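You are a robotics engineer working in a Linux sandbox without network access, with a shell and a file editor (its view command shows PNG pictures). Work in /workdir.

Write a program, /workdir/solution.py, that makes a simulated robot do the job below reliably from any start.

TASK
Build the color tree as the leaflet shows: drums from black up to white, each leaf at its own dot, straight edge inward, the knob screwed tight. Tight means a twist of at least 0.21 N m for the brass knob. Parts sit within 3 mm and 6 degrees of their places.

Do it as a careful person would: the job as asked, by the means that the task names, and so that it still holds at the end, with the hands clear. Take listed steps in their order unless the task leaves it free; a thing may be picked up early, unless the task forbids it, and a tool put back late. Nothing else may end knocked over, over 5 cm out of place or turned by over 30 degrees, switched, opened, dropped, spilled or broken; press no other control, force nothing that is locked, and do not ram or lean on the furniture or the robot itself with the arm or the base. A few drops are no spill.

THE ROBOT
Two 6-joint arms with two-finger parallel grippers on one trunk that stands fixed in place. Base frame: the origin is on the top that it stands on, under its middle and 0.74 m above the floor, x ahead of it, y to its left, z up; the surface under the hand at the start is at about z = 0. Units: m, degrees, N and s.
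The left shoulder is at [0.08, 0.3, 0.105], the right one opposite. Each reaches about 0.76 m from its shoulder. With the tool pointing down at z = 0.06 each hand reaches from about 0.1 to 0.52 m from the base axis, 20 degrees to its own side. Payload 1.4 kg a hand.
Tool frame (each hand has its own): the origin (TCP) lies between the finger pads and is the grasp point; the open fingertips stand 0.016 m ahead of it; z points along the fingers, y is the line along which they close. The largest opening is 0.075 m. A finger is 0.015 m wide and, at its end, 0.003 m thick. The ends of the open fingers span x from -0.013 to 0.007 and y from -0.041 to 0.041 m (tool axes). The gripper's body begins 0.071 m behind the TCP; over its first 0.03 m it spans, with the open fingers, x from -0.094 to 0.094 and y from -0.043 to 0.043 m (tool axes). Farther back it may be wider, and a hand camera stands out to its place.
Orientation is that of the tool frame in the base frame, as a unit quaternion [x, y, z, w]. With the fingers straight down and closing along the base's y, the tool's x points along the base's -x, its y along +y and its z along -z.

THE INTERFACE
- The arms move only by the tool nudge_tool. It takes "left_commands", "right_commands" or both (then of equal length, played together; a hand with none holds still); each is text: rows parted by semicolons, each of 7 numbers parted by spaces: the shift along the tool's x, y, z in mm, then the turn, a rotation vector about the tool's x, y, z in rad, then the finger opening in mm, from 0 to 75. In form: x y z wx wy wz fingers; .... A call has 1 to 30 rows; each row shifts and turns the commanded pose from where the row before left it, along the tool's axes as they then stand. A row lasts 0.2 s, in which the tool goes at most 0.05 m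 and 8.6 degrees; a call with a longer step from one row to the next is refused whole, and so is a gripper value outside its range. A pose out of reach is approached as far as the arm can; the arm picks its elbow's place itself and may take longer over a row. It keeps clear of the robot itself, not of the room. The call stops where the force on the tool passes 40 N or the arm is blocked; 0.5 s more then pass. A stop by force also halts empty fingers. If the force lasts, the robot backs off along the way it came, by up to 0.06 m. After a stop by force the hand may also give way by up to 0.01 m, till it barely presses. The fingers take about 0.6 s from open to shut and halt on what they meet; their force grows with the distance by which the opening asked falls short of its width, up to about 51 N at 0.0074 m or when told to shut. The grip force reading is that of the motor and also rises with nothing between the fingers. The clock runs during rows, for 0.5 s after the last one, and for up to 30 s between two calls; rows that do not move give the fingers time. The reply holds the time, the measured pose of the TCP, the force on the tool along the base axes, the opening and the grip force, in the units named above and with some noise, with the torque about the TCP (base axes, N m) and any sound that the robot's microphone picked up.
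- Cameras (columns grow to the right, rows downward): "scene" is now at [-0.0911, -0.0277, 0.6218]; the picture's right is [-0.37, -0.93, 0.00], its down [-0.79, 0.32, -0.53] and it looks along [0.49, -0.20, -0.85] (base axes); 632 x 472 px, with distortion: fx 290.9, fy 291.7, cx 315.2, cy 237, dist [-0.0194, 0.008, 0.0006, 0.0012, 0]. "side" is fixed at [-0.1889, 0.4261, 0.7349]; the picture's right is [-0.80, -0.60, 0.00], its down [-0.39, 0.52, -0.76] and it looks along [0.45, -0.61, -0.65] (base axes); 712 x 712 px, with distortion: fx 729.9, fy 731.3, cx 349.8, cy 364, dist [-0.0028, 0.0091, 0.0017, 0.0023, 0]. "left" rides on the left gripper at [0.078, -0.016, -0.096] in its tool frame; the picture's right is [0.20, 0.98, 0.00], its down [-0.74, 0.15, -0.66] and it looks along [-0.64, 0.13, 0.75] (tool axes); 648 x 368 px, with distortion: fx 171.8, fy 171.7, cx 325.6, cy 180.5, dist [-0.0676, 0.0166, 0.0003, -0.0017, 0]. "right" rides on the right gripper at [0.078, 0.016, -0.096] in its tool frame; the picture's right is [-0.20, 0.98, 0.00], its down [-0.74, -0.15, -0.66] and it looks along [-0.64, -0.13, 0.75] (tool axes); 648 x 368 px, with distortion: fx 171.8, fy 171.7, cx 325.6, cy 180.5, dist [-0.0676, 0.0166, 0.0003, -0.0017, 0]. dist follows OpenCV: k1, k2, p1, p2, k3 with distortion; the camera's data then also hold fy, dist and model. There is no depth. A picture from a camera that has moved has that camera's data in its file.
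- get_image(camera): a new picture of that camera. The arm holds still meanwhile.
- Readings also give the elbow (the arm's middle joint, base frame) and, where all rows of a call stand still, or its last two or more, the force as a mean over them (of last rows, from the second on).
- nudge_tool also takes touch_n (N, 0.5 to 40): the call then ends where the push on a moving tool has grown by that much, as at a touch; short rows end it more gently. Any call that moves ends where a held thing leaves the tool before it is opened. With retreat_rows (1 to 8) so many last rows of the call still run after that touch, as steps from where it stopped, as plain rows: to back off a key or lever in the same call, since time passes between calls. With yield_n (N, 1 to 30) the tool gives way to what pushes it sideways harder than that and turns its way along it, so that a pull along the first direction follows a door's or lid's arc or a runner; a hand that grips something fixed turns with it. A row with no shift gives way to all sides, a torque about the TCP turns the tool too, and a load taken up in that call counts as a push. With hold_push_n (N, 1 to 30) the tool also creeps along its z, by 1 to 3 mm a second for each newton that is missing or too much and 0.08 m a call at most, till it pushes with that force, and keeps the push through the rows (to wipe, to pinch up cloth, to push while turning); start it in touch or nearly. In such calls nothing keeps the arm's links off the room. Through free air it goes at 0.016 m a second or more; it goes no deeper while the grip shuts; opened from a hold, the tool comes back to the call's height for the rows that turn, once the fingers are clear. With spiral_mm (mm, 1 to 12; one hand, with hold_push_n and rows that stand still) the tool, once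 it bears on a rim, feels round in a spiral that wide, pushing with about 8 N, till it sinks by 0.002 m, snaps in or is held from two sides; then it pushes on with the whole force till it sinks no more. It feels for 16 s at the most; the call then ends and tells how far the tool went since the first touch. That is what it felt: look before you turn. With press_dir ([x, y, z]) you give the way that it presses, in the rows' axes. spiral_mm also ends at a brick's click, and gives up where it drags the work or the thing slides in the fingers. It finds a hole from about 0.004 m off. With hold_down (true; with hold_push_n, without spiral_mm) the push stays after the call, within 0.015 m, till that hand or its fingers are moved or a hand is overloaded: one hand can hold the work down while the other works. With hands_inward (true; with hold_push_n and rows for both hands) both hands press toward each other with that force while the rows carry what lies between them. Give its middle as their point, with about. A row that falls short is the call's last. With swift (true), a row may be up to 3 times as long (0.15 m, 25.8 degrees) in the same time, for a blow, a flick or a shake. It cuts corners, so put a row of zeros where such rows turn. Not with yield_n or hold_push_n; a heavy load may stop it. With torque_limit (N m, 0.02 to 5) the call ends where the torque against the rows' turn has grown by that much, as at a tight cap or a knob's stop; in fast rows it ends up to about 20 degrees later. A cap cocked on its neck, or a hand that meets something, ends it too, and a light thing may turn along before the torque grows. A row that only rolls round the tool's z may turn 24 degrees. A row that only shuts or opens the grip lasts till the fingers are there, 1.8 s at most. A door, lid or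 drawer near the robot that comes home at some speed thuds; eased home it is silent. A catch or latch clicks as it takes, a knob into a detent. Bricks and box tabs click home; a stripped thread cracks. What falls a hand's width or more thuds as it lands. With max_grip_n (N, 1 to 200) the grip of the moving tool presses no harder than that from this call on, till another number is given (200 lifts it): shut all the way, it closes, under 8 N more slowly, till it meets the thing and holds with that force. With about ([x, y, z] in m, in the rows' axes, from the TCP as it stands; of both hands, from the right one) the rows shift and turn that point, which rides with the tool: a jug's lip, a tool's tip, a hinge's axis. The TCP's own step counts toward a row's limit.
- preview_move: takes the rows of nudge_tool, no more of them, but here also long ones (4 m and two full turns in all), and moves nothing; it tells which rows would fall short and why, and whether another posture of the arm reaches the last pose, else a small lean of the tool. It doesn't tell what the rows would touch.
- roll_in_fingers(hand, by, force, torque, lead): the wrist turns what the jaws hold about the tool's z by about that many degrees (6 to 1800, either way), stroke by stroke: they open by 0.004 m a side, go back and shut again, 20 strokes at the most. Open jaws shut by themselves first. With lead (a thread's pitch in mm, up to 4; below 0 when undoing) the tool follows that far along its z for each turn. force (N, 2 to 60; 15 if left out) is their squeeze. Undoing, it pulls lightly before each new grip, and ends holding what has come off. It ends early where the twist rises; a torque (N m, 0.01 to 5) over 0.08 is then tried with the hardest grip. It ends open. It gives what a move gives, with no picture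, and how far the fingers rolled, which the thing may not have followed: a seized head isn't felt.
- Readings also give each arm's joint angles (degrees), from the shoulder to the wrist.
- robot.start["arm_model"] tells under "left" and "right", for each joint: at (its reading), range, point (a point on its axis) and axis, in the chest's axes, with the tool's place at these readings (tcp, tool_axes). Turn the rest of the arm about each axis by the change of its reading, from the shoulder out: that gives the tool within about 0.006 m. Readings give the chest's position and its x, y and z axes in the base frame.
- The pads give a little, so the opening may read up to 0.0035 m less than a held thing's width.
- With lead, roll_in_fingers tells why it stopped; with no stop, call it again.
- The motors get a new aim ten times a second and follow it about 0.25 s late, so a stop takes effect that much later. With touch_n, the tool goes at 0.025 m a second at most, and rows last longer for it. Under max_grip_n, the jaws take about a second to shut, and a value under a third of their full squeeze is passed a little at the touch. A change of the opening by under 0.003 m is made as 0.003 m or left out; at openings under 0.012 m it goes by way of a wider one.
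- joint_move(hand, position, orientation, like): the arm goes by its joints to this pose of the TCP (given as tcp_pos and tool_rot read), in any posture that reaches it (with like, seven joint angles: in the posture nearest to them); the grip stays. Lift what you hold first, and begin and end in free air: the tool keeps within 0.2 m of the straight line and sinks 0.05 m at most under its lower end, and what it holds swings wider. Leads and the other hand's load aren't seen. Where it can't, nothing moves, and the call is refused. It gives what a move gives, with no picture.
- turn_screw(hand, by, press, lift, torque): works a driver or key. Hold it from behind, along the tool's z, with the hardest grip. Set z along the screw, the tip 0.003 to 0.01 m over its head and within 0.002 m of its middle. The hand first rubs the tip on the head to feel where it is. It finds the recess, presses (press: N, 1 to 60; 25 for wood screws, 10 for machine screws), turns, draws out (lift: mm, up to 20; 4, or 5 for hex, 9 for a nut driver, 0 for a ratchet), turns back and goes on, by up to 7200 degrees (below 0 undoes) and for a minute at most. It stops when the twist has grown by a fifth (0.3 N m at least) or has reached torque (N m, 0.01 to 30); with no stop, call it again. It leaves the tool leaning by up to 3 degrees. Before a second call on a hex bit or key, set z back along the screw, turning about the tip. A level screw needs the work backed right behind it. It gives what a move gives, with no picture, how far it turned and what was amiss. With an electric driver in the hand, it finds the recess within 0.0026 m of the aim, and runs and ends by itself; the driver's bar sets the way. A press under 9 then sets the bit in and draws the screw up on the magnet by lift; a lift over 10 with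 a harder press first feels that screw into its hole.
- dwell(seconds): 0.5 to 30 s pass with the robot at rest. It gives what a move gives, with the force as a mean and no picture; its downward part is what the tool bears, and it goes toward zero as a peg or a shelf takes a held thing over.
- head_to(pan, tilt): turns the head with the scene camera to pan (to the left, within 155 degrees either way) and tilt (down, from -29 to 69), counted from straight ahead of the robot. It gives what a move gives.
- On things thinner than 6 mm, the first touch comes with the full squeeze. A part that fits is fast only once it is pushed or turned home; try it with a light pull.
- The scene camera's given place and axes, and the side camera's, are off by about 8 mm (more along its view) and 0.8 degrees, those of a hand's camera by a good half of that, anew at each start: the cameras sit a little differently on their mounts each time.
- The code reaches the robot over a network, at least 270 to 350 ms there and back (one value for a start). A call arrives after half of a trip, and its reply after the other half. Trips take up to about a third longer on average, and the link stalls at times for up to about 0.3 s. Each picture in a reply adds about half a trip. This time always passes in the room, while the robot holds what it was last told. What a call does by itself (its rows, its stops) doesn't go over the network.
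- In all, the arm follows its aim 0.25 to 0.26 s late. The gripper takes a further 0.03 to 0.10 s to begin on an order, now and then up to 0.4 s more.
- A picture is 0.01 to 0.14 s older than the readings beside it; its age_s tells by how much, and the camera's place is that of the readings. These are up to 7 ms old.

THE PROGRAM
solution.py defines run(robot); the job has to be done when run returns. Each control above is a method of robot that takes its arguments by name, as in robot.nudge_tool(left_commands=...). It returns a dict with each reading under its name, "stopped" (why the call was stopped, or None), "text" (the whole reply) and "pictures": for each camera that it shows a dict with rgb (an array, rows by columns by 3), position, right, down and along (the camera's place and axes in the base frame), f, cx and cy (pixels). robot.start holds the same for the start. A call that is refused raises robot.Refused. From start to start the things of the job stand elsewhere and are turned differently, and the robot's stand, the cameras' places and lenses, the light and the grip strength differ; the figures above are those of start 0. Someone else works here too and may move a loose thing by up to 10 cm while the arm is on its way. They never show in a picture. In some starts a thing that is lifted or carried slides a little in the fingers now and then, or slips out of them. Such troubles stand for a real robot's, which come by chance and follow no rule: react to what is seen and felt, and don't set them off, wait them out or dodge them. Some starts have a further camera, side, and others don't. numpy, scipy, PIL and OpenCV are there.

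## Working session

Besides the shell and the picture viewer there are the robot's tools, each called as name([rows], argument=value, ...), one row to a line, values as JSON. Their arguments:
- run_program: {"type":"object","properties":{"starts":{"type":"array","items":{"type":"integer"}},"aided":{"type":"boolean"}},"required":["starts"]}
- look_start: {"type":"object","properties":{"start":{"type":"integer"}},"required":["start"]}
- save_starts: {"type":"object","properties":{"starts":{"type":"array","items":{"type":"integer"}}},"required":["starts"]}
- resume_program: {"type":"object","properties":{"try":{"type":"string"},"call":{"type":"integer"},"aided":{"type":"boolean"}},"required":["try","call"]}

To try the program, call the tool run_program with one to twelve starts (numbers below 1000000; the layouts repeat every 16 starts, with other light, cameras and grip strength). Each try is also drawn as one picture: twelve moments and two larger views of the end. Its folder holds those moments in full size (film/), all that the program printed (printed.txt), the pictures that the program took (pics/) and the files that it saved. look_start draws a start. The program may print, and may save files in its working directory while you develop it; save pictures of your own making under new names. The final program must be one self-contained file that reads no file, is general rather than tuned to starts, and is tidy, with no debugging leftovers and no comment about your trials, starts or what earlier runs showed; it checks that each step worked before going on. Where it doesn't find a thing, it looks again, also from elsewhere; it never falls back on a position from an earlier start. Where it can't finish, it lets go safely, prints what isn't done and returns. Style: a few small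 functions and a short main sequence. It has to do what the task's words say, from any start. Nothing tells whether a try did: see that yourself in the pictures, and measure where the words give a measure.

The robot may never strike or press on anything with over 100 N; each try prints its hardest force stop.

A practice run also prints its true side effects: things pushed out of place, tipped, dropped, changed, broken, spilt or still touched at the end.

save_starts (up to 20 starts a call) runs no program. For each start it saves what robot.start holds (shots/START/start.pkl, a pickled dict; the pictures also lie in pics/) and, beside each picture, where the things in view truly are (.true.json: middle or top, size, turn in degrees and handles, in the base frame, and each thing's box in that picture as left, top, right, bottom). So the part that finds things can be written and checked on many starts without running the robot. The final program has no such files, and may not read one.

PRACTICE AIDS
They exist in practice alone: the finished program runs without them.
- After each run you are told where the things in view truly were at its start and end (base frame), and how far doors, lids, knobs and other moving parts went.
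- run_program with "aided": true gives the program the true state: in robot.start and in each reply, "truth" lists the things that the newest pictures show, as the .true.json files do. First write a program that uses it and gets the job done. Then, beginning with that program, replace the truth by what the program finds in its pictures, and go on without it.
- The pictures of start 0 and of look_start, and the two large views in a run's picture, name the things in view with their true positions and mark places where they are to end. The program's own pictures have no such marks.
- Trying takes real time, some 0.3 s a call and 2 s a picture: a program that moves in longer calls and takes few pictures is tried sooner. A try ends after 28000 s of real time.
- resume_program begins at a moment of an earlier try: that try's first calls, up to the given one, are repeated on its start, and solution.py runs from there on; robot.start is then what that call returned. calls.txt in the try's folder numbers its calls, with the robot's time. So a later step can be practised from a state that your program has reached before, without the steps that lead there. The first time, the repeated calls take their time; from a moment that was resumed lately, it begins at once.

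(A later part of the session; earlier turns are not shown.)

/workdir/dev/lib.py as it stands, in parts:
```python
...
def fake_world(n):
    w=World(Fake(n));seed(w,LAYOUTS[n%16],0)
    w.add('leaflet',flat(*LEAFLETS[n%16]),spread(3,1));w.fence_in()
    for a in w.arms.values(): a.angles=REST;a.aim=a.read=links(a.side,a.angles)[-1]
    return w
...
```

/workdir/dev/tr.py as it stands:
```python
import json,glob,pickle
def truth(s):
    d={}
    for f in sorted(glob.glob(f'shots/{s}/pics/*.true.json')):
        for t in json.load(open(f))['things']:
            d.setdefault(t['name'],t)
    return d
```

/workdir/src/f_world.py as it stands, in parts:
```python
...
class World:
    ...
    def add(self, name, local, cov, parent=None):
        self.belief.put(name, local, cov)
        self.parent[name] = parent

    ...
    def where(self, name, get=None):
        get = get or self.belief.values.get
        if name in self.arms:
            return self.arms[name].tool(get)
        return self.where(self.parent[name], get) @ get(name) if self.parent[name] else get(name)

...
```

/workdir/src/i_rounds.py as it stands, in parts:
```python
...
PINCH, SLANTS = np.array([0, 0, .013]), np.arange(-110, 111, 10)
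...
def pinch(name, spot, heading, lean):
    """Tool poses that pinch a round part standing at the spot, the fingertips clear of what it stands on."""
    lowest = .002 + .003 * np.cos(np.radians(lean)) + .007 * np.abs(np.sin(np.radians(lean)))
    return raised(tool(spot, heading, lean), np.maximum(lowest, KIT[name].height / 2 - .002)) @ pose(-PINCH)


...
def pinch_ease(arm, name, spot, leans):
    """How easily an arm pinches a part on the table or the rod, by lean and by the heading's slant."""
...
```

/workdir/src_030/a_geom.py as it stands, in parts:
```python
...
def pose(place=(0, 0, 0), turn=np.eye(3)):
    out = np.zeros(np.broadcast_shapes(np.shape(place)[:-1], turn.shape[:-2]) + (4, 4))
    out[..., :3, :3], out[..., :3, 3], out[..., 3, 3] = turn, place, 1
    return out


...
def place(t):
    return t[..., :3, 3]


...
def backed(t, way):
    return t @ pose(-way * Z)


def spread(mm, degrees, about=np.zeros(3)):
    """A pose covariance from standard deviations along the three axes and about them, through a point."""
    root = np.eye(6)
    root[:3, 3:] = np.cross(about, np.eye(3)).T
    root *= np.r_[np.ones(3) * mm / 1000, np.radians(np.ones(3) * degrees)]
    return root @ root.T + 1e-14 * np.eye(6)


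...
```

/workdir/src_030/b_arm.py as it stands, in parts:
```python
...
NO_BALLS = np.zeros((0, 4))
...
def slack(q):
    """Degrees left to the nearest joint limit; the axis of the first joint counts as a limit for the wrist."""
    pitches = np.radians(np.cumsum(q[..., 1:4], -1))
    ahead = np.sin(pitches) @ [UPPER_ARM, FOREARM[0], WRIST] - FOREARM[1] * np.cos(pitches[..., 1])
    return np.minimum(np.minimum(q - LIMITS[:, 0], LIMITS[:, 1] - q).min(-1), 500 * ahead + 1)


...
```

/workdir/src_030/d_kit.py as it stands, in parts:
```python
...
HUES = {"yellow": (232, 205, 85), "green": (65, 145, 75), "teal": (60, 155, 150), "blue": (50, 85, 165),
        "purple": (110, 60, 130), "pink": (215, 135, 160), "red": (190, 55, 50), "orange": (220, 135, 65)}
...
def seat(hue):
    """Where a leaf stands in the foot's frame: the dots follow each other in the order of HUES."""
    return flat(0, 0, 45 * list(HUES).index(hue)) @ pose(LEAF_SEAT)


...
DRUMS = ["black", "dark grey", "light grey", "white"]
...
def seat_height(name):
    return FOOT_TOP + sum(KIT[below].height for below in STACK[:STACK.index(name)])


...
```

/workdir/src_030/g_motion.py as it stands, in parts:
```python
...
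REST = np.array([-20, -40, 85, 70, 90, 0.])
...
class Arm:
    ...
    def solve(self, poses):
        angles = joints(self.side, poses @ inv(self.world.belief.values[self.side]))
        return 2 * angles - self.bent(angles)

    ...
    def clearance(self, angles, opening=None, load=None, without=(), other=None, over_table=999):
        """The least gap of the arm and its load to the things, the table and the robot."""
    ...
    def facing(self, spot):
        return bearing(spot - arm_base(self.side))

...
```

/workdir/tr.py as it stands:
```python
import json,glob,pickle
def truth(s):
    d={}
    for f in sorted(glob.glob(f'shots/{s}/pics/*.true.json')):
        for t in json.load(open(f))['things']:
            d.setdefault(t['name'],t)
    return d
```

```bash
cd /workdir && cat src/j_leaves.py src/z_main.py
```

```text
# ---------------------------------------------------------------- the leaves

LEAF_OPENING, LETTING_GO, LEAN_IN = .028, .025, 8
LOW_GRIP = tool((.011, 0, .036), 0, 120)


def top_grip(lean):
    return tool((.016, 0, .118), 0, lean)


def outer_grip(hue):
    """The grip on a leaf's stepped side, with no corner so deep in the jaws that it blocks them."""
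    grip = tool((.052, 0, .073), 180, 52)
    return backed(grip, max(0, -apply(inv(grip), KIT[hue].corners)[:, 2].min() - .046))


def opposite_grip(grip):
    """A grip at a leaf's other end, which leaves its stepped side free."""
    return top_grip(42) if place(grip)[2] < LEAF_HEIGHT / 2 else LOW_GRIP


def edge_grips(hue, where):
    """Grips on the two edges of a lying leaf, at its tab or its top row, as (liking, grip, width, middle)."""
    lying, top = pose(turn=turn(X, 90 * np.sign(where[2, 1]))), KIT[hue].widths[-1]
    ends = (TAB_WIDTH, (CHIP_WIDTH, 0, .003)), (top, (top / 2, 0, LEAF_HEIGHT - .008))
    for (width, middle), lean, heading in itertools.product(ends, range(-20, 31, 10), (90, -90)):
        if width < .065:
            grip = inv(lying) @ tool(apply(lying, middle), heading, lean) @ pose((.0015, 0, -.0145))
            yield -abs(lean + 5) / 250 - 10 * width, grip, width, middle


def fetching_lean(arm, hue):
    """The lean at which an arm can draw a leaf out of its holder, or None."""
    for lean in (42, 50, 58, 65, 35):
        grip = arm.world.where(hue) @ top_grip(lean)
        if arm.ease(np.array([grip, raised(grip, .035), backed(grip, .06)]), 0, [hue]).min() > .1:
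            return lean


def close_in(arm, hue, local, ways):
    """Comes to a grip on a leaf in steps, with a look before and after each."""
    world = arm.world
    for way in [*ways, None]:
        view = world.look(arm.side)
        if holder_of(world, hue):
            world.sight(view, hue)
        else:
            world.expect(view, world.parent[hue] or hue)
        if way is not None:
            arm.go(backed(world.where(hue) @ local, way))
    note("grip", hue, mm(inv(world.where(hue) @ local) @ arm.tool()))  #DBG
    arm.reach(world.where(hue) @ local)


def take_leaf(arm, hue, local):
    """Draws a leaf out of the slot in which it stands."""
    arm.other.rest()
    arm.opening = LEAF_OPENING
    arm.travel(arm.world.where(hue) @ local @ pose((.02, 0, -.065)))
    close_in(arm, hue, local, (.035, 0))
    arm.take_hold(hue, 2 * LEAF_HALF)
    arm.go(raised(arm.tool(), .035), settle=False, step=.008)
    arm.go(pose(.02 * Z - .05 * unit(arm.tool()[:3, 2] * [1, 1, 0])) @ arm.tool(), settle=False)


def gathering_grip(world, hue):
    """The best arm and edge grip for a lying leaf, of those from which it can be handed over."""
    where, plans = world.where(hue), []
    for arm, (liking, grip, width, middle) in itertools.product(world.arms.values(), edge_grips(hue, where)):
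        ease = arm.ease(np.array([where @ grip, backed(where @ grip, .07)]), width + LETTING_GO, [hue]).min()
        plans += [(min(ease, .6) + liking, arm, grip, width, middle)] * int(ease > 0)
    for _, arm, grip, width, middle in sorted(plans, key=lambda plan: -plan[0]):
        arm.opening = min(width + LETTING_GO, .075)
        if len(meeting_places(arm, hue, grip, width, opposite_grip(grip))) > 1 and arm.may_approach(where @ grip, .07):
            return arm, grip, width, middle
    raise Trouble("no arm reaches the %s leaf" % hue)


def gather(world, hue):
    """Picks a lying leaf up by its edges, with the fingertips resting on the table."""
    arm, grip, width, middle = gathering_grip(world, hue)
    say("gather", hue, arm.side, middle[2], mm(world.where(hue) @ grip)[:3], 180 - tilt(world.where(hue) @ grip))  #DBG
    arm.travel(backed(world.where(hue) @ grip, .07))
    close_in(arm, hue, backed(grip, .015), (.02, 0))
    arm.go(backed(world.where(hue) @ grip, -.006), settle=False, step=.004)
    world.look(arm.side)  #DBG
    arm.take_hold(hue, width, middle)
    arm.go(raised(arm.tool(), .06), settle=False, step=.008)
    resight(arm, hue)


def peering(arm, grips):
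    """Tool poses behind and beside grips on a leaf, from which the hand's camera sees the leaf's face."""
    return grips @ pose((0, -.04 * SIDE[arm.side], -.085))


def meeting_places(giver, hue, held, width, grip):
    """Poses of a leaf in free air at which the giver's grip on it and the other hand's both suit, the best first."""
    taker, uniform, count = giver.other, giver.world.chance.uniform, 50000
    spots = np.c_[uniform(.12, .38, count), uniform(-.2, .2, count), uniform(.1, .34, count)]
    rolls = flat(0, 0, uniform(-110, 110, count) * (width > TAB_WIDTH / 2))
    poses = tool(spots, uniform(-120, 120, count), uniform(10, 105, count)) @ rolls @ inv(grip)
    poses = poses[np.minimum(slack(giver.solve(poses @ held)), slack(taker.solve(poses @ grip))) > 12][:600]
    giving, taking, load = poses @ held, poses @ grip, carried(hue, inv(held))
    ease = np.min([giver.ease(giving, width, [hue], load), taker.ease(taking, 0, [hue], carried(hue, inv(grip))),
                   giver.ease(backed(giving, .05), width + LETTING_GO, [hue], NO_BALLS),
                   taker.ease(backed(taking, .085), LEAF_OPENING, [hue], NO_BALLS),
                   taker.ease(peering(taker, taking), LEAF_OPENING, [hue], NO_BALLS)], 0)
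    between = ball_gap(*giver.body(giver.solve(giving), width), *taker.body(taker.solve(taking), LEAF_OPENING))
    gaps = giver.clearance(giver.solve(giving), width, load, [hue], REST)
    score = ease + 20 * np.minimum(gaps, .04) + 2 * place(taking) @ (X - Z)
    fine = (ease > .3) & (between > .002)
    note("meeting", fine.sum(), ease[fine].max(initial=0), between[fine].min(initial=9))  #DBG
    return poses[fine][np.argsort(-score[fine])]


def resight(arm, hue):
    """Looks how the leaf lies in the hand now, for it may have slid."""
    arm.allow_slide(2.5)
    for camera in ("scene", arm.side):
        arm.world.sight(arm.world.look(camera), hue, .2)


def hand_over(giver, hue, local):
    world, taker, held = giver.world, giver.other, inv(giver.world.belief.values[hue])
    taker.rest()
    places = meeting_places(giver, hue, held, giver.width, local)
    if not len(places):
        raise Trouble("no place for the hands to meet")
    giver.travel(places[0] @ held)
    resight(giver, hue)
    taker.opening = LEAF_OPENING
    taker.travel(peering(taker, world.where(hue) @ local))
    world.belief.loosen(taker.side, spread(2, .3))
    giver.allow_slide(1)
    close_in(taker, hue, local, (.085, .03, 0))
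    taker.take_hold(hue, 2 * LEAF_HALF)
    giver.grip(giver.width + LETTING_GO)
    giver.go(backed(giver.tool(), .05), settle=False)
    world.sight(world.look(giver.side), hue)
    giver.rest()


def relay(giver, hue):
    hand_over(giver, hue, opposite_grip(inv(giver.world.belief.values[hue])))


def over_slot(world, hue, out, up, lean=0, angle=0):
    """A leaf's pose off its place in the foot, leaning outward about the outer corner of its tab."""
    corner = pose(TAB_OUTER * X)
    return (world.where("foot") @ flat(0, 0, angle) @ seat(hue) @ pose((out, 0, up))
            @ corner @ pose(turn=turn(Y, lean)) @ inv(corner))


def press_leaf(arm, hue, force, out, up, lean=0):
    """Presses a leaf toward a pose over its slot with a force (outward, up); tells where its tab's corner got to."""
    world = arm.world
    held, goal = world.belief.values[hue], over_slot(world, hue, out, up, lean)
    arm.press(goal @ inv(held), force[0] * unit(goal[:3, 0] * [1, 1, 0]) + force[1] * Z, apply(held, .03 * X))
    corner = apply(inv(seat(hue)) @ world.between("foot", hue)(), TAB_OUTER * X) - TAB_OUTER * X
    note({8: "corner" if out < 0 else "slid", 0: "upright" if up > .005 else "down" if force[1] else "eased"}[lean], hue, corner * 1000)  #DBG
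    return corner[[0, 2]]


def insert(arm, hue):
    """The tab's outer corner goes in first and feels for the slot's end; then the leaf is righted and sunk."""
    world = arm.world
    tool_at = lambda out, up: over_slot(world, hue, out, up, LEAN_IN) @ inv(world.belief.values[hue])
    arm.other.rest()
    arm.travel(tool_at(.035, .045))
    resight(arm, hue)
    for out, up in ((.01, .028), (-.002, .020), (-.002, .020)):
        view = world.look(arm.side)
        world.expect(view, "foot")
        world.sight(view, hue)
        arm.go(tool_at(out, up))
    press_leaf(arm, hue, (0, -.5), -.002, .011, LEAN_IN)
    out = np.clip(press_leaf(arm, hue, (.4, -1.2), .001, .011, LEAN_IN)[0] - .001, -.002, .003)
    press_leaf(arm, hue, (0, -2), out, .011)
    sink(arm, hue, out)


def sink(arm, hue, out):
    """Presses a leaf upright to the bottom of its slot, lets it go and looks how it stands."""
    world = arm.world
    out, up = press_leaf(arm, hue, (0, -3), out, 0)
    if up > .005:
        world.look(arm.side)  #DBG
        arm.go(over_slot(world, hue, .01, .035, LEAN_IN) @ inv(world.belief.values[hue]))
        raise Trouble("the %s leaf missed its slot" % hue)
    press_leaf(arm, hue, (0, 0), out, min(up, 0))
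    world.add(hue, seat(hue), spread([1, .4, 1], [2.5, 3.5, .7]), "foot")
    arm.grip(.02)
    arm.go(backed(arm.tool(), .06), settle=False)
    view = world.look(arm.side)
    world.expect(view, "foot")
    note("set", hue, misfit(world, hue) * 1000, mm(inv(seat(hue)) @ world.belief.values[hue]), debug_leaf(view, hue))  #DBG


def straighten(arm, hue):
    """Takes hold of a leaf that leans in its slot and stands it upright."""
    say("retake", hue, misfit(arm.world, hue) * 1000)  #DBG
    arm.world.retakes[hue] += 1
    arm.other.rest()
    arm.opening = .02
    arm.travel(backed(over_slot(arm.world, hue, 0, 0) @ outer_grip(hue), .06))
    close_in(arm, hue, outer_grip(hue), (.035, 0))
    arm.take_hold(hue, 2 * LEAF_HALF)
    sink(arm, hue, 0)


def gets_directly(arm, hue):
    """Whether an arm can get a leaf by its stepped side with no more than one handover."""
    world, holder = arm.world, holder_of(arm.world, hue)
    if holder:
        by_stepped_side = apply(inv(world.belief.values[hue]), -.1 * Z)[0] > .05
        return (holder is arm) == by_stepped_side
    return world.parent[hue] == "foot" or fetching_lean(arm.other, hue)


def plant(world, hue, setter):
    """Brings a leaf into its slot; the arm that sets it has to hold it by its stepped side."""
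    if world.parent[hue] == "foot":
        return straighten(setter, hue)
    if not holder_of(world, hue):
        arm = setter.other if fetching_lean(setter.other, hue) else setter
        take_leaf(arm, hue, top_grip(fetching_lean(arm, hue)))
    if not gets_directly(setter, hue):
        return relay(holder_of(world, hue), hue)
    if not setter.load:
        hand_over(setter.other, hue, outer_grip(hue))
    insert(setter, hue)


def misfit(world, hue):
    """How far the middle of a leaf in the foot leans outward or sideways; the drums keep it from leaning in."""
    middle = KIT[hue].corners.max(0) / 2
    out, side, _ = apply(inv(seat(hue)) @ world.belief.values[hue], middle) - middle
    return np.hypot(max(out, 0), side)


def leaves_to_set(world):
    """The leaves that are not yet in the foot or lean in it, in the leaflet's steps; one in a hand comes first."""
    due = lambda hue: world.parent[hue] != "foot" or misfit(world, hue) > .0022 and world.retakes[hue] < 2
    steps = [[hue for hue in HUES if holder_of(world, hue)]] + [list(filter(due, step)) for step in LEAF_STEPS]
    return [step for step in steps if step]


# ---------------------------------------------------------------- turning the foot, so that a slot faces an arm

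def setting_ease(arm, hue, angles):
    """How easily an arm sets a leaf once the foot is turned by each of the angles."""
    world, grip = arm.world, outer_grip(hue)
    seated = over_slot(world, hue, 0, 0, 0, angles) @ grip
    poses = seated, backed(seated, .06), over_slot(world, hue, .035, .045, LEAN_IN, angles) @ grip
    return np.min([arm.ease(poses, .02, [hue, *world.on("foot")], NO_BALLS) for poses in poses], 0)


def next_leaf(world):
    """The leaf to set next, the arm to set it, and the turn of the foot after which the most leaves can follow."""
    angles, steps, options = np.arange(-180, 180, 4), leaves_to_set(world), {}
    for hue in itertools.chain(*steps):
        eases = {arm: setting_ease(arm, hue, angles) for arm in world.arms.values()}
        eases = {arm: np.where(angles, np.minimum(np.roll(ease, 2), np.roll(ease, -2)).clip(None, ease), ease)
                 for arm, ease in eases.items()}
        direct = {arm: ease for arm, ease in eases.items() if gets_directly(arm, hue)}
        options[hue] = {arm: ease for arm, ease in direct.items() if ease.max() > .3} or direct and eases
    score, going = -np.abs(angles) / 300, True
    best = {hue: np.max([*eases.values(), angles * 0], 0) for hue, eases in options.items()}
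    for step in steps:
        score = score + going * sum((best[hue] > .15) * (1 + .3 * best[hue]) for hue in step)
        going = going & np.all([best[hue] > .15 for hue in step], 0)
    index = np.argmax(score + 99 * ((angles == 0) & (score > 1)))
    hue = max(steps[0], key=lambda hue: best[hue][index])
    if best[hue][index] <= .15:
        raise Trouble("no arm can set the %s leaf" % hue)
    return hue, max(options[hue], key=lambda arm: options[hue][arm][index]), angles[index]


def rod_grip(spot, heading, lean):
    return backed(tool(spot + Z * (ROD_TOP - .011), heading, lean), .01)


def turn_foot(world, angle, lift=.01):
    """Lifts the foot a little by the tip of its rod and turns it by the angle, or by a part of it."""
    arm, lean, heading, angle = plan_stroke(world, lambda *way: rod_grip(place(world.where("foot")), *way), angle)
    note("stroke", arm.side, lean, heading, angle, mm(world.where("foot")))  #DBG
    grip = lambda: rod_grip(place(world.where("foot")), heading, lean)
    arm.other.rest()
    arm.opening = .03
    arm.travel(raised(grip(), .03))
    world.expect(world.look(arm.side), "foot")
    arm.go(grip())
    arm.reach(grip())
    arm.grip(0)
    if not .004 < arm.width < .011:
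        raise Trouble("the fingers missed the rod")
    for _ in range(4):
        arm.press(raised(grip(), lift), world.weight * Z, .01 * Z)
        lacking = lift - place(arm.tool())[2] + place(grip())[2]
        note("lift", world.weight, (place(arm.tool()) - place(grip())) * 1000)  #DBG
        if abs(lacking) < .003:
            break
        world.weight = min(world.weight + 300 * lacking, 20)
    shares = np.linspace(0, 1, int(abs(angle) / 4) + 6)
    spots = place(blend(world.where("foot"), pose(world.home), shares)) + lift * Z
    arm.finish(arm.straining(rod_grip(spots, heading + angle * shares, lean), world.weight * Z, .01 * Z), True, trust=0)
    note("swung", (place(arm.tool()) - place(rod_grip(world.home, heading + angle, lean))) * 1000)  #DBG
    arm.press(rod_grip(world.home, heading + angle, lean), 0 * Z)
    spot = apply(arm.tool(), .01 * Z) * [1, 1, 0]
    world.belief.values["foot"] = flat(*spot[:2], yaw(world.where("foot")) + angle)
    world.belief.loosen("foot", spread([4, 4, 0], [0, 0, 6]))
    for part in world.on("foot"):
        world.belief.loosen(part, spread([.3, .3, 0], [1.5, .5, 0]))
    arm.grip(.03)
    arm.go(raised(arm.tool(), .03), settle=False)
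    view = world.look(arm.side)
    world.expect(view, "foot")
    note("turned", angle, world.weight, (place(world.where("foot")) - world.home) * 1000, yaw(world.where("foot")), view.truth.get("color tree foot"))  #DBG


# ---------------------------------------------------------------- the job

FURNISHINGS = ["foot", "leaflet", *HOLDERS]


def back_off(world):
    """Opens each empty hand and draws it back from whatever it is near; a load is lifted off what it touches."""
    for arm in sorted(world.arms.values(), key=lambda arm: bool(arm.load)):
        with contextlib.suppress(Trouble):
            if arm.load:
                balls = carried(arm.load, world.where(arm.load))
                if (distance(balls[:, :3], world.solids([arm.load])) < balls[:, 3]).any():
                    arm.go(raised(arm.tool(), .035), settle=False)
            elif arm.clearance(arm.angles) < .015:
                arm.grip(max(arm.opening, min(arm.width + .015, .075)))
                arm.go(backed(arm.tool(), .05), settle=False)


def persist(world, step, *arguments, needs=KIT):
    """Does a step; after trouble it backs off, looks for what is lost, and goes on from what then holds."""
    world.wariness = 0
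    for tries_left in range(5, -1, -1):
        try:
            search(world, needs, views_nearest_first(world))
            return step(world, *arguments)
        except (Trouble, world.robot.Refused) as trouble:
            say("TROUBLE", str(trouble)[:90])  #DBG
            back_off(world)
            if not tries_left:
                raise Defeat(trouble)


def first_look(world):
    for arm in world.arms.values():
        arm.go(tool(place(arm.tool()) * [1, 1, 0] + .24 * Z, arm.facing(place(arm.tool())), 35), False, .03)
    name_leaves(world, np.eye(len(HUES)))
    search(world, FURNISHINGS, scene_views(world))


def survey(world):
    persist(world, first_look, needs=[])
    for arm in world.arms.values():
        persist(world, calibrate, arm, needs=FURNISHINGS)
    persist(world, read_hues, needs=FURNISHINGS)
    persist(world, sort_drums)


def leaf_step(world):
    """Sets the next leaf, or turns the foot toward where it can be set; a fallen leaf is picked up first."""
    for hue in HUES:
        if not world.parent[hue]:
            gather(world, hue)
        if holder_of(world, hue) and holder_of(world, hue).holds_edges():
            relay(holder_of(world, hue), hue)
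    hue, setter, angle = next_leaf(world)
    note("next", hue, setter.side, angle)  #DBG
    if angle:
        turn_foot(world, angle)
    else:
        plant(world, hue, setter)


def set_leaves(world):
    for _ in range(50):
        if not leaves_to_set(world):
            return
        persist(world, leaf_step)
    raise Defeat("the leaves do not all go in")


def clear_hands(world):
    for arm in world.arms.values():
        if arm.load:
            set_down(arm)
    for arm in world.arms.values():
        arm.rest()


def report(world):
    undone = ["the %s is not in its place" % title(name) for name in [*STACK, *HUES]
              if world.parent.get(name) != "foot" or name in HUES and misfit(world, name) > .003]
    undone += [] if world.tight else ["the knob is not tight"]
    print("Not done: " + "; ".join(undone) if undone else "The colour tree is built.")


def run(robot):
    world = World(robot)
    try:
        survey(world)
        note("surveyed", debug_survey(world))  #DBG
        for drum in DRUMS:
            persist(world, stack, drum)
        set_leaves(world)
        persist(world, stack, "disc")
        persist(world, stack, "knob")
        persist(world, tighten)
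    except Defeat as defeat:
        print("Giving up:", defeat)
    with contextlib.suppress(Defeat):
        persist(world, clear_hands, needs=[])
    debug_end(world)  #DBG
    report(world)
```

```bash
cd /workdir && cat src/h1_find.py src/h2_look.py; cat dev/t70.py dev/t71.py
```

```text
# ---------------------------------------------------------------- finding the things in a picture

OBLIQUE_EYE = np.array([.4, 0, .6])
LEAF_MIDDLE = np.array([CHIP_WIDTH, 0, LEAF_HEIGHT / 2])
FALLEN = spread([4, 7, 4], [5, 3, 5], LEAF_MIDDLE)


def scatter(tones):
    return np.abs(tones - np.median(tones, 1, keepdims=True)).sum(-1).mean(-1)


def tints(view, poses, points):
    """The two colour axes at a thing's points, with the grey table as white."""
    return (view.tones(poses, points) - view.white) * [0, 1, 1]


def likeness(view, poses, points, colour=WOOD):
    """From 0 to 1, how much the points have the hue of a colour."""
    tint, hue = tints(view, poses, points), unit(chroma(colour))
    return np.clip((tint @ hue - 1.5 * length(np.cross(tint, hue))) / .15, 0, 1)


def facing_eye(view, spots):
    return pose(spots, turn(Z, bearing(place(view.pose) - spots)))


def combined(poses, changes):
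    return (poses[:, None] @ changes).reshape(-1, 4, 4)


def foot_chances(world, view):
    """Poses of the foot and their scores: first by its rim, then by the dots that its leaves leave in sight."""
    poses = facing_eye(view, world.open_spots(view, .005, FOOT_TOP))
    rims = view.scan(Round(FOOT_RADIUS, FOOT_TOP, .001, 0, WOOD).outline(OBLIQUE_EYE), poses, .006)
    solids = [solid for name in world.on("foot") for solid in KIT[name].solids(world.belief.values[name])]
    poses = combined(poses[np.argsort(-rims)[:1]], flat(0, 0, np.arange(0, 360, 4)))
    shifts, dots = flat(*grid(*[np.arange(-.009, .01, .003)] * 2)), KIT["foot"].outline(None)[::2]
    scores = [view.scan(dots[~shadowed(apply(inv(where), place(view.pose)), dots[:, :3], solids)], where @ shifts, .004)
              for where in poses]
    return combined(poses, shifts), np.ravel(scores) + rims.max(initial=0) - .72


def leaflet_chances(world, view):
    poses = combined(pose(world.open_spots(view, .009)), flat(0, 0, np.arange(-24, 25, 4)))
    poses = poses[place(poses)[:, 0] > place(world.where("foot"))[0]]
    return poses, view.scan(KIT["leaflet"].outline(None), poses, .007) - .3


def holder_chances(world, view):
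    (deep, wide), top = Holder.half, Holder.height
    fronts = pose(world.open_spots(view, .004, top))
    fronts = fronts[likeness(view, fronts, [(0, -.005, top), (0, .005, top)]).min(1) > .5]
    poses = combined(fronts, flat(0, 0, np.arange(-60, 61, 3)) @ pose(X * (deep - .008)))
    poses = poses[likeness(view, poses, [(.009 - deep, y, top) for y in (-.08, -.04, .04, .08)]).mean(1) > .6]
    rim = np.vstack([line((-deep, -wide, 0), (-deep, wide, 0), -X, 8)]
                    + [line((-deep, side * wide, 0), (0, side * wide, 0), side * Y, 4) for side in (1, -1)])
    inner, outer = (np.array([likeness(view, poses, rim[:, :3] + way * rim[:, 6:9] + z * Z) for z in (0, top)])
                    for way in (-.005, .005))
    return poses, inner.mean((0, 2)) - outer.min(0).mean(1) - .68


def hole_mark(view, poses, part):
    """How much darker the middle of a part's top is than the rest of it."""
    top, middle = (view.tones(poses, ring(Z * part.height, radius, 8)[:, :3]) for radius in (.6 * part.radius, .002))
    return top[..., 0].min(1) - middle[..., 0].min(1)


def round_chances(world, view, name):
    """A drum is known by the dark hole in its plain top, the disc and the knob by their colour."""
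    part = KIT[name]
    top = ring(Z * part.height, .6 * part.radius, 8)[:, :3]
    poses = facing_eye(view, world.open_spots(view, .003, part.height))
    mark = hole_mark(view, poses, part).clip(None, .7) if name in DRUMS else .7 * likeness(view, poses, top).mean(1)
    poses, mark, outline = poses[mark > .1], mark[mark > .1], part.outline(OBLIQUE_EYE)
    around = outline[:32, :3] + .008 * outline[:32, 6:9]
    unrest = .5 * scatter(view.tones(poses, top)) + .4 * scatter(view.tones(poses, around) * [.3, 1, 1])
    return poses, view.scan(outline, poses, .0035) + .4 * mark - unrest - .4 * likeness(view, poses, around).mean(1) - .6


def leaf_chances(world, view, hue):
    """A leaf that has slipped out of a hand lies on the table, on either face, and may be propped on something."""
    leaf, spots = KIT[hue], world.open_spots(view, .005)
    spots = pose(spots[(spots[:, 1] > min(world.across) - .1) & (spots[:, 1] < max(world.across) + .1)])
    if not len(spots):
        return spots, np.zeros(0)
    inner, outer = (likeness(view, spots, ring(np.zeros(3), radius, 8)[:, :3], leaf.colour) for radius in (.015, .09))
    poses = combined(spots[np.argsort(outer.mean(1) - inner.mean(1))[:300]], flat(0, 0, np.arange(0, 360, 6)))
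    face, along, across = grid([90, -90], [0, 12, -12], [0, 15, -15])
    rests = pose(turn=turn(X, face + along) @ turn(Z, across)) @ pose(-LEAF_MIDDLE)
    rests = raised(rests, LEAF_HALF - apply(rests, leaf.corners)[..., 2].min(1))
    outline = leaf.outline(Y)[::2]
    outline[:, [1, 7]] = 0
    scores = np.array([view.scan(outline, poses @ rest, .006) for rest in rests])
    poses = (poses[scores.argmax(1)] @ rests)[np.argsort(-scores.max(1))[:8]]
    fits = [view.fit(world.outline(view, hue, where), where, FALLEN) for where in poses]
    return poses, np.array([fit.score / max(fit.count, 70) - .24 for fit in fits])


def chances(world, view, name):
    """Poses at which the view may show a thing, and their scores, which are above 0 where it does."""
    if isinstance(KIT[name], Round):
        return round_chances(world, view, name)
    if name in HUES:
        return leaf_chances(world, view, name)
    return {"foot": foot_chances, "leaflet": leaflet_chances}.get(name, holder_chances)(world, view)


def adopt(world, view, name, where):
    """Believes that a thing is where a picture shows it, as far as that camera's pose can be trusted."""
    ground = flat(*place(where)[:2], yaw(where))
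    seen = inv(view.pose) @ ground

    def on_table(get):
        eye = world.where(view.camera + " eye", get)
        ray = place(eye @ pose(place(seen))) - place(eye)
        spot = place(eye) - ray * place(eye)[..., 2:] / ray[..., 2:]
        return pose(spot, turn(Z, yaw(eye @ seen))) @ inv(ground) @ where

    world.add(name, where, spread(0, 0))
    world.belief.redefine(name, on_table)
    upright = spread([3, 3, .2], [.1, .1, 0 if name in STACK else 2.5])
    world.belief.loosen(name, FALLEN if name in HUES else upright)
    world.sight(view, name)
    if name == "foot":
        world.home = place(world.where(name))


def hue_votes(world, view):
    """For each place in the holders and each hue, how well the straight edge there shows that hue."""
    edge_points = line((0, 0, .02), (0, 0, .125), X, 20)[:, :3]
    leans, hues, votes = pose(turn=turn(X, np.arange(-6, 6.1, .5))), unit(chroma(list(HUES.values()))), []
    for holder, place_in_holder in LEAF_PLACES:
        stand = world.where(holder) @ place_in_holder
        shown = view.colours(apply(stand, edge_points))[1] & ~world.hidden(view, apply(stand, edge_points - .003 * X))
        tint = tints(view, stand @ leans, edge_points)[:, shown, None]
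        likeness = (tint * hues).sum(-1) - length(np.cross(tint, hues))
        votes.append((np.maximum(likeness, 0) / (length(tint) + .15)).sum(1).max(0) / len(edge_points))
    return np.array(votes)


def name_leaves(world, votes):
    for hue, index in zip(HUES, linear_sum_assignment(-votes.T)[1]):
        holder, place_in_holder = LEAF_PLACES[index]
        world.add(hue, place_in_holder, spread([1, .4, .5], [3, 1, .5]), holder)


def missing(world):
    return [name for name in KIT if name not in world.parent]


def recognise(world, view):
    """Adopts the missing things that a picture shows; the drums' names follow their brightness."""
    for name in missing(world):
        poses, scores = chances(world, view, name)
        debug_chances(world, view, name, poses, scores)  #DBG
        if scores.max(initial=0) > 0:
            adopt(world, view, name, poses[scores.argmax()])
            if name in DRUMS:
                top = view.tones(world.where(name)[None], ring(Z * KIT[name].height, .011, 12)[:, :3])
                world.shade.setdefault(name, np.median(top[..., 0]) - view.white[0])
        elif name == "foot":
            return


# ---------------------------------------------------------------- looking and calibrating

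def viewpoints(arm, spot, near, far, without=()):
    """Easy tool poses whose camera has a clear view of a spot."""
    uniform = arm.world.chance.uniform
    poses = tool(np.zeros(3), arm.facing(spot) + uniform(-60, 60, 800), uniform(10, 50, 800))
    rays = unit(np.c_[uniform(-.5, .5, 800), uniform(-.65, -.3, 800), np.ones(800)]) * uniform(near, far, (800, 1))
    poses = pose(spot - place(poses @ arm.mount @ pose(rays))) @ poses
    poses = poses[(arm.ease(poses, arm.opening) > .6) & (place(poses)[:, 2] > .08)]
    poses = poses[arm.clearance(arm.solve(poses)) > .03]
    blocked = shadowed(spot, place(poses @ arm.mount), arm.world.solids(without))
    return poses[~blocked]


def fit_fingers(arm, view):
    view.free[2:-2, 2:-2] = 1
    return arm.world.measure(view, arm.side, finger_outline(arm.width), spread(.3, .05), .2).good


def calibrate(world, arm):
    """Learns the arm's errors from its fingers and from the foot's dots, seen from five different sides."""
    arm.other.rest()
    poses = viewpoints(arm, place(world.where("foot")) + Z * FOOT_TOP, .2, .3, ["foot"])
    angles, seen = arm.solve(poses), arm.calibrated_at
    while len(seen) < 5:
        best = np.argmax(length(angles[:, None] - seen).min(1) if seen else -length(angles - arm.angles))
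        arm.opening = (.075, .03)[len(seen) % 2]
        arm.travel(poses[best])
        view = world.look(arm.side)
        world.expect(view, "foot")
        fit_fingers(arm, view)
        seen.append(angles[best])


def scene_views(world):
    """Pictures of the whole table, with the arms and the head turned another way for each."""
    for swing, pan in ((0, 0), (45, -20), (-45, 20)):
        for arm in world.arms.values():
            arm.rest(swing)
        world.robot.head_to(pan=pan, tilt=62)
        yield world.look("scene")


def hand_views(world):
    """Closer pictures of the table around each arm's base."""
    for heading in (0, -70, 70, 130):
        for arm in world.arms.values():
            spot = arm_base(arm.side) * [1, 1, 0] + turn(Z, -heading * SIDE[arm.side]) @ X * .15
            arm.other.rest()
            poses = viewpoints(arm, spot, .2, .35)
            if len(poses):
                arm.travel(poses[unit(place(poses @ arm.mount) - spot)[:, 2].argmax()])
                yield world.look(arm.side)


def search(world, names, views):
    """Looks through the views until the named things are found."""
    while set(names) & set(missing(world)):
        view = next(views, None)
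        if view is None:
            raise Defeat("cannot find the " + ", ".join(title(name) for name in missing(world)))
        recognise(world, view)
    if names:
        world.fence_in()


def views_nearest_first(world):
    return itertools.chain(map(world.look, {world.camera: 0, "scene": 0}), scene_views(world), hand_views(world))


def confirm(world, name):
    """Makes sure that a part is where it is believed to be, by one of the first few views."""
    if not any(world.sight(view, name, .19).good for view in itertools.islice(views_nearest_first(world), 5)):
        world.forget(name)
        raise Trouble("the %s is not in its place" % title(name))


def sort_drums(world):
    """Gives the drums their names by their brightness."""
    for a, b in itertools.combinations(DRUMS, 2):
        if world.shade[a] > world.shade[b]:
            world.swap(a, b)
            world.shade[a], world.shade[b] = world.shade[b], world.shade[a]


def read_hues(world):
    """Names the leaves anew, from the scene camera and from a close look at each holder."""
    votes = hue_votes(world, next(scene_views(world)))
    for holder in HOLDERS:
        spot = apply(world.where(holder), (-.025, 0, .07))
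        arm = min(world.arms.values(), key=lambda arm: length(spot - arm_base(arm.side)))
        arm.other.rest()
        poses = viewpoints(arm, spot, .15, .25, world.on(holder))
        if len(poses):
            arm.travel(poses[(unit(spot - place(poses @ arm.mount)) @ world.where(holder)[:3, 0]).argmax()])
            view = world.look(arm.side)
            if not world.sight(view, holder).good:
                world.forget(holder)
                raise Trouble("the %s is not where it was" % holder)
            votes += 2 * hue_votes(world, view)
    note("votes", (votes * 100).round())  #DBG
    name_leaves(world, votes)


from lib import *
for run in sorted(glob.glob('runs/030_start*')+glob.glob('runs/026_start*')):
    try: V=load_views(run[5:])
    except Exception: continue
    out=[]
    for n,v in list(V.items()):
        if v['parent'].get('knob')==v['camera'] and len(out)<7:
            w,view=restore(V[n]);out.append((round(float(hole_mark(view,w.where('knob')[None],KIT['knob'])[0]),2),'UP'*(v['truth'].get('brass knob',[0]*5)[4]>90)))
    print(run[5:],*[f'{a}{b}' for a,b in out])
w=fake_world(4)
for n in DRUMS+['disc']: w.add(n,pose(Z*seat_height(n)),spread(1,1),'foot')
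for h in HUES: w.add(h,seat(h),spread(1,1),'foot')
for x in np.arange(.38,.1,-.04): print(round(x,2),*[f'{max([p[0] for p in tipping_pinches(w,np.array([x,y,0]))],default=0):.1f}' for y in np.arange(.4,-.45,-.05)])
import sys;sys.argv=['x']
exec(open('/workdir/dev/smoke.py').read().split("for n in map(int")[0])
for n,to in ((0,(.34,-.13)),(7,(.31,-.10)),(13,(.28,-.06))):
    w=fake_world(n);w.belief.values['foot']=flat(*to,0);print(n,'yellow at',place(w.where('yellow')).round(2),yaw(w.where('yellow')).round())
    for d in DRUMS: w.add(d,pose(Z*seat_height(d)),spread(1,1),'foot')
    print(' no leaves',[fetching_lean(a,'yellow') for a in w.arms.values()])
    for h in ('blue','teal','green','purple'): w.add(h,seat(h),spread(1,1),'foot')
    for ang in range(0,360,45):
        w.belief.values['foot']=flat(*to,ang);print('  ',ang,[fetching_lean(a,'yellow') for a in w.arms.values()],end='')
    print()
```

```bash
cd /workdir && cat > dev/t72.py <<'E'
from lib import *
w=fake_world(4)
for n in DRUMS+['disc']: w.add(n,pose(Z*seat_height(n)),spread(1,1),'foot')
for h in HUES: w.add(h,seat(h),spread(1,1),'foot')
print(place(w.where('foot')))
arm=w.arms['left']
np.set_printoptions(linewidth=200,precision=1,suppress=True)
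for spot in ([.2,.1,0],[.25,.3,0],[.35,.3,0],[.42,.3,0],[.3,.1,0]):
    spot=np.array(spot);print(spot)
    for lean in range(-60,61,15):
        p=pinch('knob',spot+.005*Z,arm.facing(spot)+SLANTS[::2],np.full(len(SLANTS[::2]),lean))
        q=arm.solve(p)
        print(lean,'slack',slack(q).round().astype(int),'gap',(1000*arm.clearance(q,.052,NO_BALLS,['knob'],other=REST,over_table=22)).round().astype(int))
E
python3 dev/t72.py | head -70; cat dev/lib.py
```

```text
[ 0.38 -0.04  0.  ]
[0.2 0.1 0. ]
-60 slack [ 29  15   1 -10 -18 -22 -22 -18 -10   1  15  29] gap [-69 -58 -21 -21 -21 -45 -38 -39 -32 -21 -21 -21]
-45 slack [40 24 12  2 -4 -8 -8 -4  2 12 24 40] gap [-38 -42  -4  10   8 -46 -42 -38 -42  10  10  10]
-30 slack [39 31 22 14  9  6  6  9 14 22 31 39] gap [  1  -4  22  39   9 -20 -26 -26  -4  25  39  39]
-15 slack [29 35 30 26 23 21 21 23 26 30 35 29] gap [27 31 34 52 34  7 -6 -8  5 36 52 55]
0 slack [18 36 36 36 36 35 35 36 36 36 36 18] gap [47 55 48 53 37 16 18 15 19 31 54 56]
15 slack [ 6 27 40 43 42 42 42 42 43 40 27  6] gap [57 58 58 52 42 24 26 42 41 40 50 58]
30 slack [-6 14 37 35 30 28 28 30 35 37 14 -6] gap [47 49 49 49 31 -5 -5 30 47 24 35 49]
45 slack [-20  -1  24  29  19  14  14  19  29  24  -1 -20] gap [ 17  17  17  17  17 -14 -16  14  17  16  17  17]
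60 slack [-34 -20   5  23   8   0   0   8  23   5 -20 -34] gap [-17 -17 -17 -17 -17 -28 -33 -18 -17 -17 -17 -17]
[0.2 0.3 0. ]
-60 slack [ 30  17   6  -2  -7 -10 -10  -7  -2   6  17  30] gap [-21 -21 -21 -21 -21 -21 -21 -21 -21 -36 -52 -42]
-45 slack [33 25 16  9  4  1  1  4  9 16 25 33] gap [ 10  10  10  10  10  10  10  10  10  -8 -19  -7]
-30 slack [31 30 24 19 15 13 13 15 19 24 30 31] gap [27 39 39 39 39 39 39 39 39 31 24 27]
-15 slack [31 34 31 28 26 25 25 26 28 31 34 31] gap [40 63 63 63 58 55 63 63 63 63 63 40]
0 slack [21 34 35 36 36 36 36 36 36 35 34 21] gap [46 67 74 49 35 31 37 51 77 74 67 46]
15 slack [ 6 27 35 33 32 32 32 32 33 35 27  6] gap [55 67 65 41 13  6 12 38 62 65 67 55]
30 slack [-9 11 33 27 23 20 20 23 27 33 11 -9] gap [ 49  49  49  17  -4 -12  -6  10  41  49  49  49]
45 slack [-24  -7  14  22  14   9   9  14  22  14  -7 -24] gap [ 17  17  17   9 -17 -27 -21  -2  17  17  17  17]
60 slack [-38 -27  -9  19   6  -1  -1   6  19  -9 -27 -38] gap [-17 -17 -17 -17 -22 -59 -59 -22 -17 -17 -17 -17]
[0.3 0.3 0. ]
-60 slack [ 25  12  -5 -19 -31 -39 -39 -31 -19  -5  12  25] gap [-21 -21 -36 -37 -37 -37 -21 -21 -21 -27 -39 -21]
-45 slack [ 38  23   8  -5 -14 -19 -19 -14  -5   8  23  38] gap [ 10   4 -14 -15 -15 -14 -15  -4  10  -1  -9   7]
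-30 slack [35 30 19  9  3 -1 -1  3  9 19 30 35] gap [37 18  6  2  2  4  2  4 21 32 29 39]
-15 slack [26 34 28 22 18 16 16 18 22 28 34 26] gap [38 29 21 19 19 22 19 19 27 33 39 46]
0 slack [17 35 35 34 33 33 33 33 34 35 35 17] gap [38 35 32 34 36 40 36 33 33 36 38 43]
15 slack [ 7 27 39 44 48 50 50 48 44 39 27  7] gap [36 39 38 41 48 55 46 41 38 38 36 39]
30 slack [-5 16 39 44 39 36 36 39 44 39 16 -5] gap [35 40 44 49 49 49 49 48 43 38 35 26]
45 slack [-17   3  29  36  26  21  21  26  36  29   3 -17] gap [17 17 17 17 17 17 17 17 17 17 16 -7]
60 slack [-32 -15  14  24  13   6   6  13  24  14 -15 -32] gap [-17 -17 -17 -17 -18 -18 -18 -18 -17 -17 -17 -21]
[0.4 0.3 0. ]
-60 slack [ 23   7 -19 -52 -69 -78 -78 -69 -52 -19   7  23] gap [-27 -37 -37 -24  36  37  37  45  13 -23 -33 -21]
-45 slack [ 36  18  -3 -24 -47 -55 -55 -47 -24  -3  18  36] gap [-17 -15 -15 -15  23  50  50  21 -11  -5  -5  10]
-30 slack [ 29  25  10  -3 -15 -25 -25 -15  -3  10  25  29] gap [-13 -13  -7  -7  -7 -13 -13 -16 -13  -6   4  13]
-15 slack [22 29 21 14  8  5  5  8 14 21 29 22] gap [-10 -10   0   1  -5 -10 -12 -16 -14  -6   4  13]
0 slack [15 31 29 28 27 26 26 27 28 29 31 15] gap [ -8  -6   2   8  -2  -6 -12 -15 -15  -6   3  13]
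15 slack [ 7 27 36 41 45 47 47 45 41 36 27  7] gap [ -8  -3   6  11   2  -3 -11 -14 -15  -7   0  10]
30 slack [-3 19 40 53 54 51 51 54 53 40 19 -3] gap [ -7   2  10  15   7  -1 -11 -13 -15  -7  -2   8]
45 slack [-14   7  35  42  39  34  34  39  42  35   7 -14] gap [ -6   3  13  17   9   0 -10 -13 -15  -8  -7  -7]
60 slack [-29  -9  22  27  26  19  19  26  27  22  -9 -29] gap [-17 -17 -17 -17 -18 -18 -18 -18 -17 -17 -21 -21]
[0.3 0.1 0. ]
-60 slack [ 24  11  -9 -25 -48 -55 -55 -48 -25  -9  11  24] gap [-21 -21 -33 -47 -47 -39 -39 -30 -37 -37 -21 -21]
-45 slack [ 38  22   5  -9 -20 -27 -27 -20  -9   5  22  38] gap [  0 -12 -25 -31 -43 -46 -41 -22 -14 -14 -12  10]
-30 slack [33 29 16  6 -2 -6 -6 -2  6 16 29 33] gap [ -3 -10 -30 -35 -41 -39 -25 -23 -10   6  13  26]
-15 slack [24 33 26 20 16 13 13 16 20 26 33 24] gap [  2 -14 -20 -35 -27 -27 -40 -24  -8   6   3  -6]
0 slack [16 34 33 32 32 31 31 32 32 33 34 16] gap [  3 -10 -30 -20 -30 -21 -14 -23 -10   7  12  -6]
15 slack [ 7 27 39 44 48 50 50 48 44 39 27  7] gap [ 1 -9 -6  1 -8 -6  5  5  0  8 13 -2]
30 slack [-4 17 40 49 43 40 40 43 49 40 17 -4] gap [ 9 15 19 20 21 15 12 11  6  0 -7 -4]
45 slack [-16   5  31  40  30  25  25  30  40  31   5 -16] gap [ -7  16  17  17  17  17  17  15   9  -3 -14 -25]
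60 slack [-31 -12  18  25  17   9   9  17  25  18 -12 -31] gap [-21 -17 -17 -17 -18 -18 -18 -18 -17 -17 -17 -27]
import sys,glob,pickle,json
sys.path.insert(0,'/workdir/dev')
for _f in sorted(glob.glob('/workdir/src/[a-z]*_*.py')): exec(compile(open(_f).read(),_f,'exec'))
for _f in ('layouts','dbg'): exec(compile(open(f'/workdir/dev/{_f}.py').read(),_f+'.py','exec'))
np.set_printoptions(precision=2,suppress=True,linewidth=200)
from tr import truth
def draw(view,fits,size=(175,125),sc=4,txt=''):
    v=cv2.resize(view.rgb[...,::-1].clip(0,255).astype(np.uint8),None,fx=sc,fy=sc,interpolation=cv2.INTER_CUBIC)
    m=cv2.resize(view.free,None,fx=sc,fy=sc)<.5;v[m]=v[m]*.7+[60,0,0]
    fits=[f for f in fits if hasattr(f,'uv')]
    for f in fits:
        for u,w in zip(f.uv,f.agree): cv2.circle(v,tuple(((u+.5)*sc-.5).round().astype(int).clip(-9999,9999)),1,(0,255,0) if w>.35 else (0,0,255),-1)
    c=np.clip(np.median(fits[0].uv,0),0,view.rgb.shape[1::-1])*sc if fits else np.array(v.shape[1::-1])/2
    v=cv2.getRectSubPix(v,(size[0]*sc,size[1]*sc),tuple(map(float,c.round())))
    cv2.putText(v,txt,(4,14),0,.5,(0,255,255),1)
    return v
def sheet(ims,cols,f='v/a.png',sc=1):
    ims=list(ims)+[ims[0]*0]*(-len(ims)%cols)
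    m=np.vstack([np.hstack(ims[i:i+cols]) for i in range(0,len(ims),cols)])
    cv2.imwrite(f,cv2.resize(m,None,fx=sc,fy=sc,interpolation=cv2.INTER_AREA))
def tcp_of(rd,h): return pose(rd[h+'_tcp_pos'],Rotation.from_quat(rd[h+'_tool_rot']).as_matrix())
def adjoint(t):
    out = np.kron(np.eye(2), t[:3, :3])
    out[:3, 3:] = np.cross(t[:3, 3], t[:3, :3].T).T
    return out

class Fake:
    """kinematic stand-in"""
    def __init__(s,n): s.start=pickle.load(open(f'/workdir/shots/{n}/start.pkl','rb'))
def fake_world(n):
    w=World(Fake(n));seed(w,LAYOUTS[n%16],0)
    w.add('leaflet',flat(*LEAFLETS[n%16]),spread(3,1));w.fence_in()
    for a in w.arms.values(): a.angles=REST;a.aim=a.read=links(a.side,a.angles)[-1]
    return w
class Views(dict):
    def __getitem__(s,n):
        v=dict.__getitem__(s,n)
        return dict(v,picture=dict(v['picture'],rgb=cv2.imread(s.files[n-1])[...,::-1].copy()))
def load_views(run):
    V=Views({v['n']:v for v in pickle.load(open(f'/workdir/runs/{run}/views.pkl','rb'))})
    V.files=sorted([f for f in glob.glob(f'/workdir/runs/{run}/pics/*.png') if '/000_' not in f],key=lambda f:int(f.split('/')[-1].split('_')[0]))
    return V
def fit_tiles(run,ids):
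    out=[]
    for i in ids:
        m=cv2.imread(f'/workdir/runs/{run}/fits{i//20:02d}.jpg');r,c=divmod(i%20,5);out.append(m[r*300:r*300+300,c*300:c*300+300])
    return out
def crop(v,box=None,sc=1,g=1):
    im=v['picture']['rgb'][...,::-1]
    if box: im=im[box[1]:box[3],box[0]:box[2]]
    im=cv2.resize((255*(im/255)**g).astype(np.uint8),None,fx=sc,fy=sc,interpolation=cv2.INTER_CUBIC)
    cv2.putText(im,str(v['n']),(4,14),0,.5,(0,255,255),1)
    return im
def restore(v):
    w=fake_world(1);w.belief.values=dict(v['values']);w.parent=dict(v['parent']);w.belief.cov=v['cov'].astype(float);w.belief.rows=v['rows']
    for s,a in w.arms.items(): a.angles=v['angles'][s];a.width=v['width'][s]
    view=View(v['picture']);view.camera=v['camera']
    if view.camera!='scene': w.arms[view.camera].mask(view)
    view.pose=w.where(view.camera+' eye');view.white=np.median(view.tones(pose(w.open_spots(view,.03)),[np.zeros(3)]) if len(w.open_spots(view,.03)) else view.tone,(0,1));return w,view
```

```bash
cd /workdir && cat > dev/t72.py <<'E'
from lib import *
w=fake_world(4)
for n in DRUMS+['disc']: w.add(n,pose(Z*seat_height(n)),spread(1,1),'foot')
for h in HUES: w.add(h,seat(h),spread(1,1),'foot')
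arm=w.arms['left']
np.set_printoptions(linewidth=200,precision=1,suppress=True)
spot=np.array([.2,.3,0])
print(pinch_ease(arm,'knob',spot+.005*Z,np.arange(-45,46,15)))
for lean in (-45,-30,30,45):
    p=pinch('knob',spot+.005*Z,arm.facing(spot)+SLANTS,np.full(len(SLANTS),lean))
    for pp in p,backed(p,.06):
        q=arm.solve(pp)
        print(lean,'slack',slack(q).round().astype(int),'gap',(1000*arm.clearance(q,.052,NO_BALLS,['knob'],other=REST,over_table=22)).round().astype(int))
E
python3 dev/t72.py | head -70
```

```text
[[-1.6 -0.6  0.2  0.2  0.2 -0.  -0.2 -0.4 -0.6 -0.7 -0.8 -0.8 -0.8 -0.7 -0.6 -0.4 -0.2 -0.1 -3.1 -3.1 -3.  -3.  -2.9]
 [-1.3 -0.5  0.3  0.7  0.6  0.5  0.4  0.3  0.3  0.2  0.1  0.1  0.1  0.2  0.3  0.3  0.4  0.5  0.1 -0.2 -0.3 -0.5 -1.3]
 [-0.2  0.2  0.5  0.8  0.8  0.8  0.6  0.5  0.4  0.3  0.4  0.5  0.7  0.9  0.9  0.9  0.9  0.8  0.8  0.8  0.5  0.2 -0.2]
 [ 0.1  0.4  0.5  0.7  0.8  0.8  0.3 -0.3 -0.9 -1.1 -1.1 -1.1 -0.8 -0.1  0.5  0.7  0.9  0.8  0.8  0.7  0.5  0.4  0.1]
 [-0.2  0.3  0.5  0.5  0.5  0.5  0.4 -0.4 -1.3 -2.1 -2.4 -2.3 -1.5 -0.9 -0.3  0.4  0.4  0.5  0.5  0.5  0.5  0.3 -0.2]
 [-2.3 -1.6 -0.8  0.  -0.1 -0.6 -0.8 -1.1 -1.6 -2.5 -3.3 -3.  -2.3 -1.5 -1.2 -1.1 -0.8 -0.3  0.1  0.  -0.8 -1.6 -2.3]
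 [-3.7 -3.3 -2.8 -2.3 -1.8 -1.4 -2.3 -2.3 -2.3 -2.6 -2.9 -3.4 -2.8 -2.3 -2.3 -2.  -1.  -1.2 -1.8 -2.3 -2.8 -3.3 -3.7]]
-45 slack [28 27 24 21 18 15 13 11 10  9  8  8  8  9 10 11 13 15 18 21 24 27 28] gap [-27  -8  10  10  10  10  10  10  10  10  10  10  10  10  10  10  10   1 -13 -23 -27 -26 -27]
-45 slack [13 11  9  6  4  2  0 -2 -4 -5 -6 -6 -6 -5 -4 -2  0  2  4  6  9 11 13] gap [ -6   7  25  30  23  27  27  36  35  36  37  39  42  46  48  15 -15 -39 -57 -58 -57 -56 -55]
-30 slack [25 29 28 26 24 23 21 20 18 18 17 17 17 18 18 20 21 23 24 26 28 29 25] gap [-21  -5  13  27  34  39  35  32  31  31  32  35  39  39  39  39  39  38  27  20  13  -5 -21]
-30 slack [13 13 12 11 10  8  7  6  5  4  4  3  4  4  5  6  7  8 10 11 12 13 13] gap [15 28 38 48 50 47 45 41 39 38 38 40 44 48 54 57 36 20  7  0 -3 -1  7]
30 slack [-13  -4   5  15  26  24  21  20  18  17  16  16  16  17  18  20  21  24  26  15   5  -4 -13] gap [ 16  16  17  11   2  -9  -9  -9 -27 -46 -62 -55 -42 -25  -9  -9  -5   2   6  11  17  16  16]
30 slack [-21 -14  -6   2   9  11  13  15  17  20  22  20  22  20  17  15  13  11   9   2  -6 -14 -21] gap [ 38  33  29  19   8  -3 -13 -18 -20 -42 -44 -44 -37 -21 -20 -18 -13  -3   8  19  29  33  38]
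45 slack [-29 -23 -16  -8   1  11  19  16  13  11   8   4   8  11  13  16  19  11   1  -8 -16 -23 -29] gap [ 17  17  17  13  -4 -24 -41 -41 -41 -49 -55 -64 -51 -41 -41 -35 -17  -8   3  13  17  17  17]
45 slack [-35 -31 -26 -21 -16 -10  -4   2   0  -2  -5  -8  -5  -2   0   2  -4 -10 -16 -21 -26 -31 -35] gap [ 21  16  16  18  14   3 -15 -33 -45 -45 -45 -50 -60 -45 -45 -33 -15   3  14  25  36  46  54]
```

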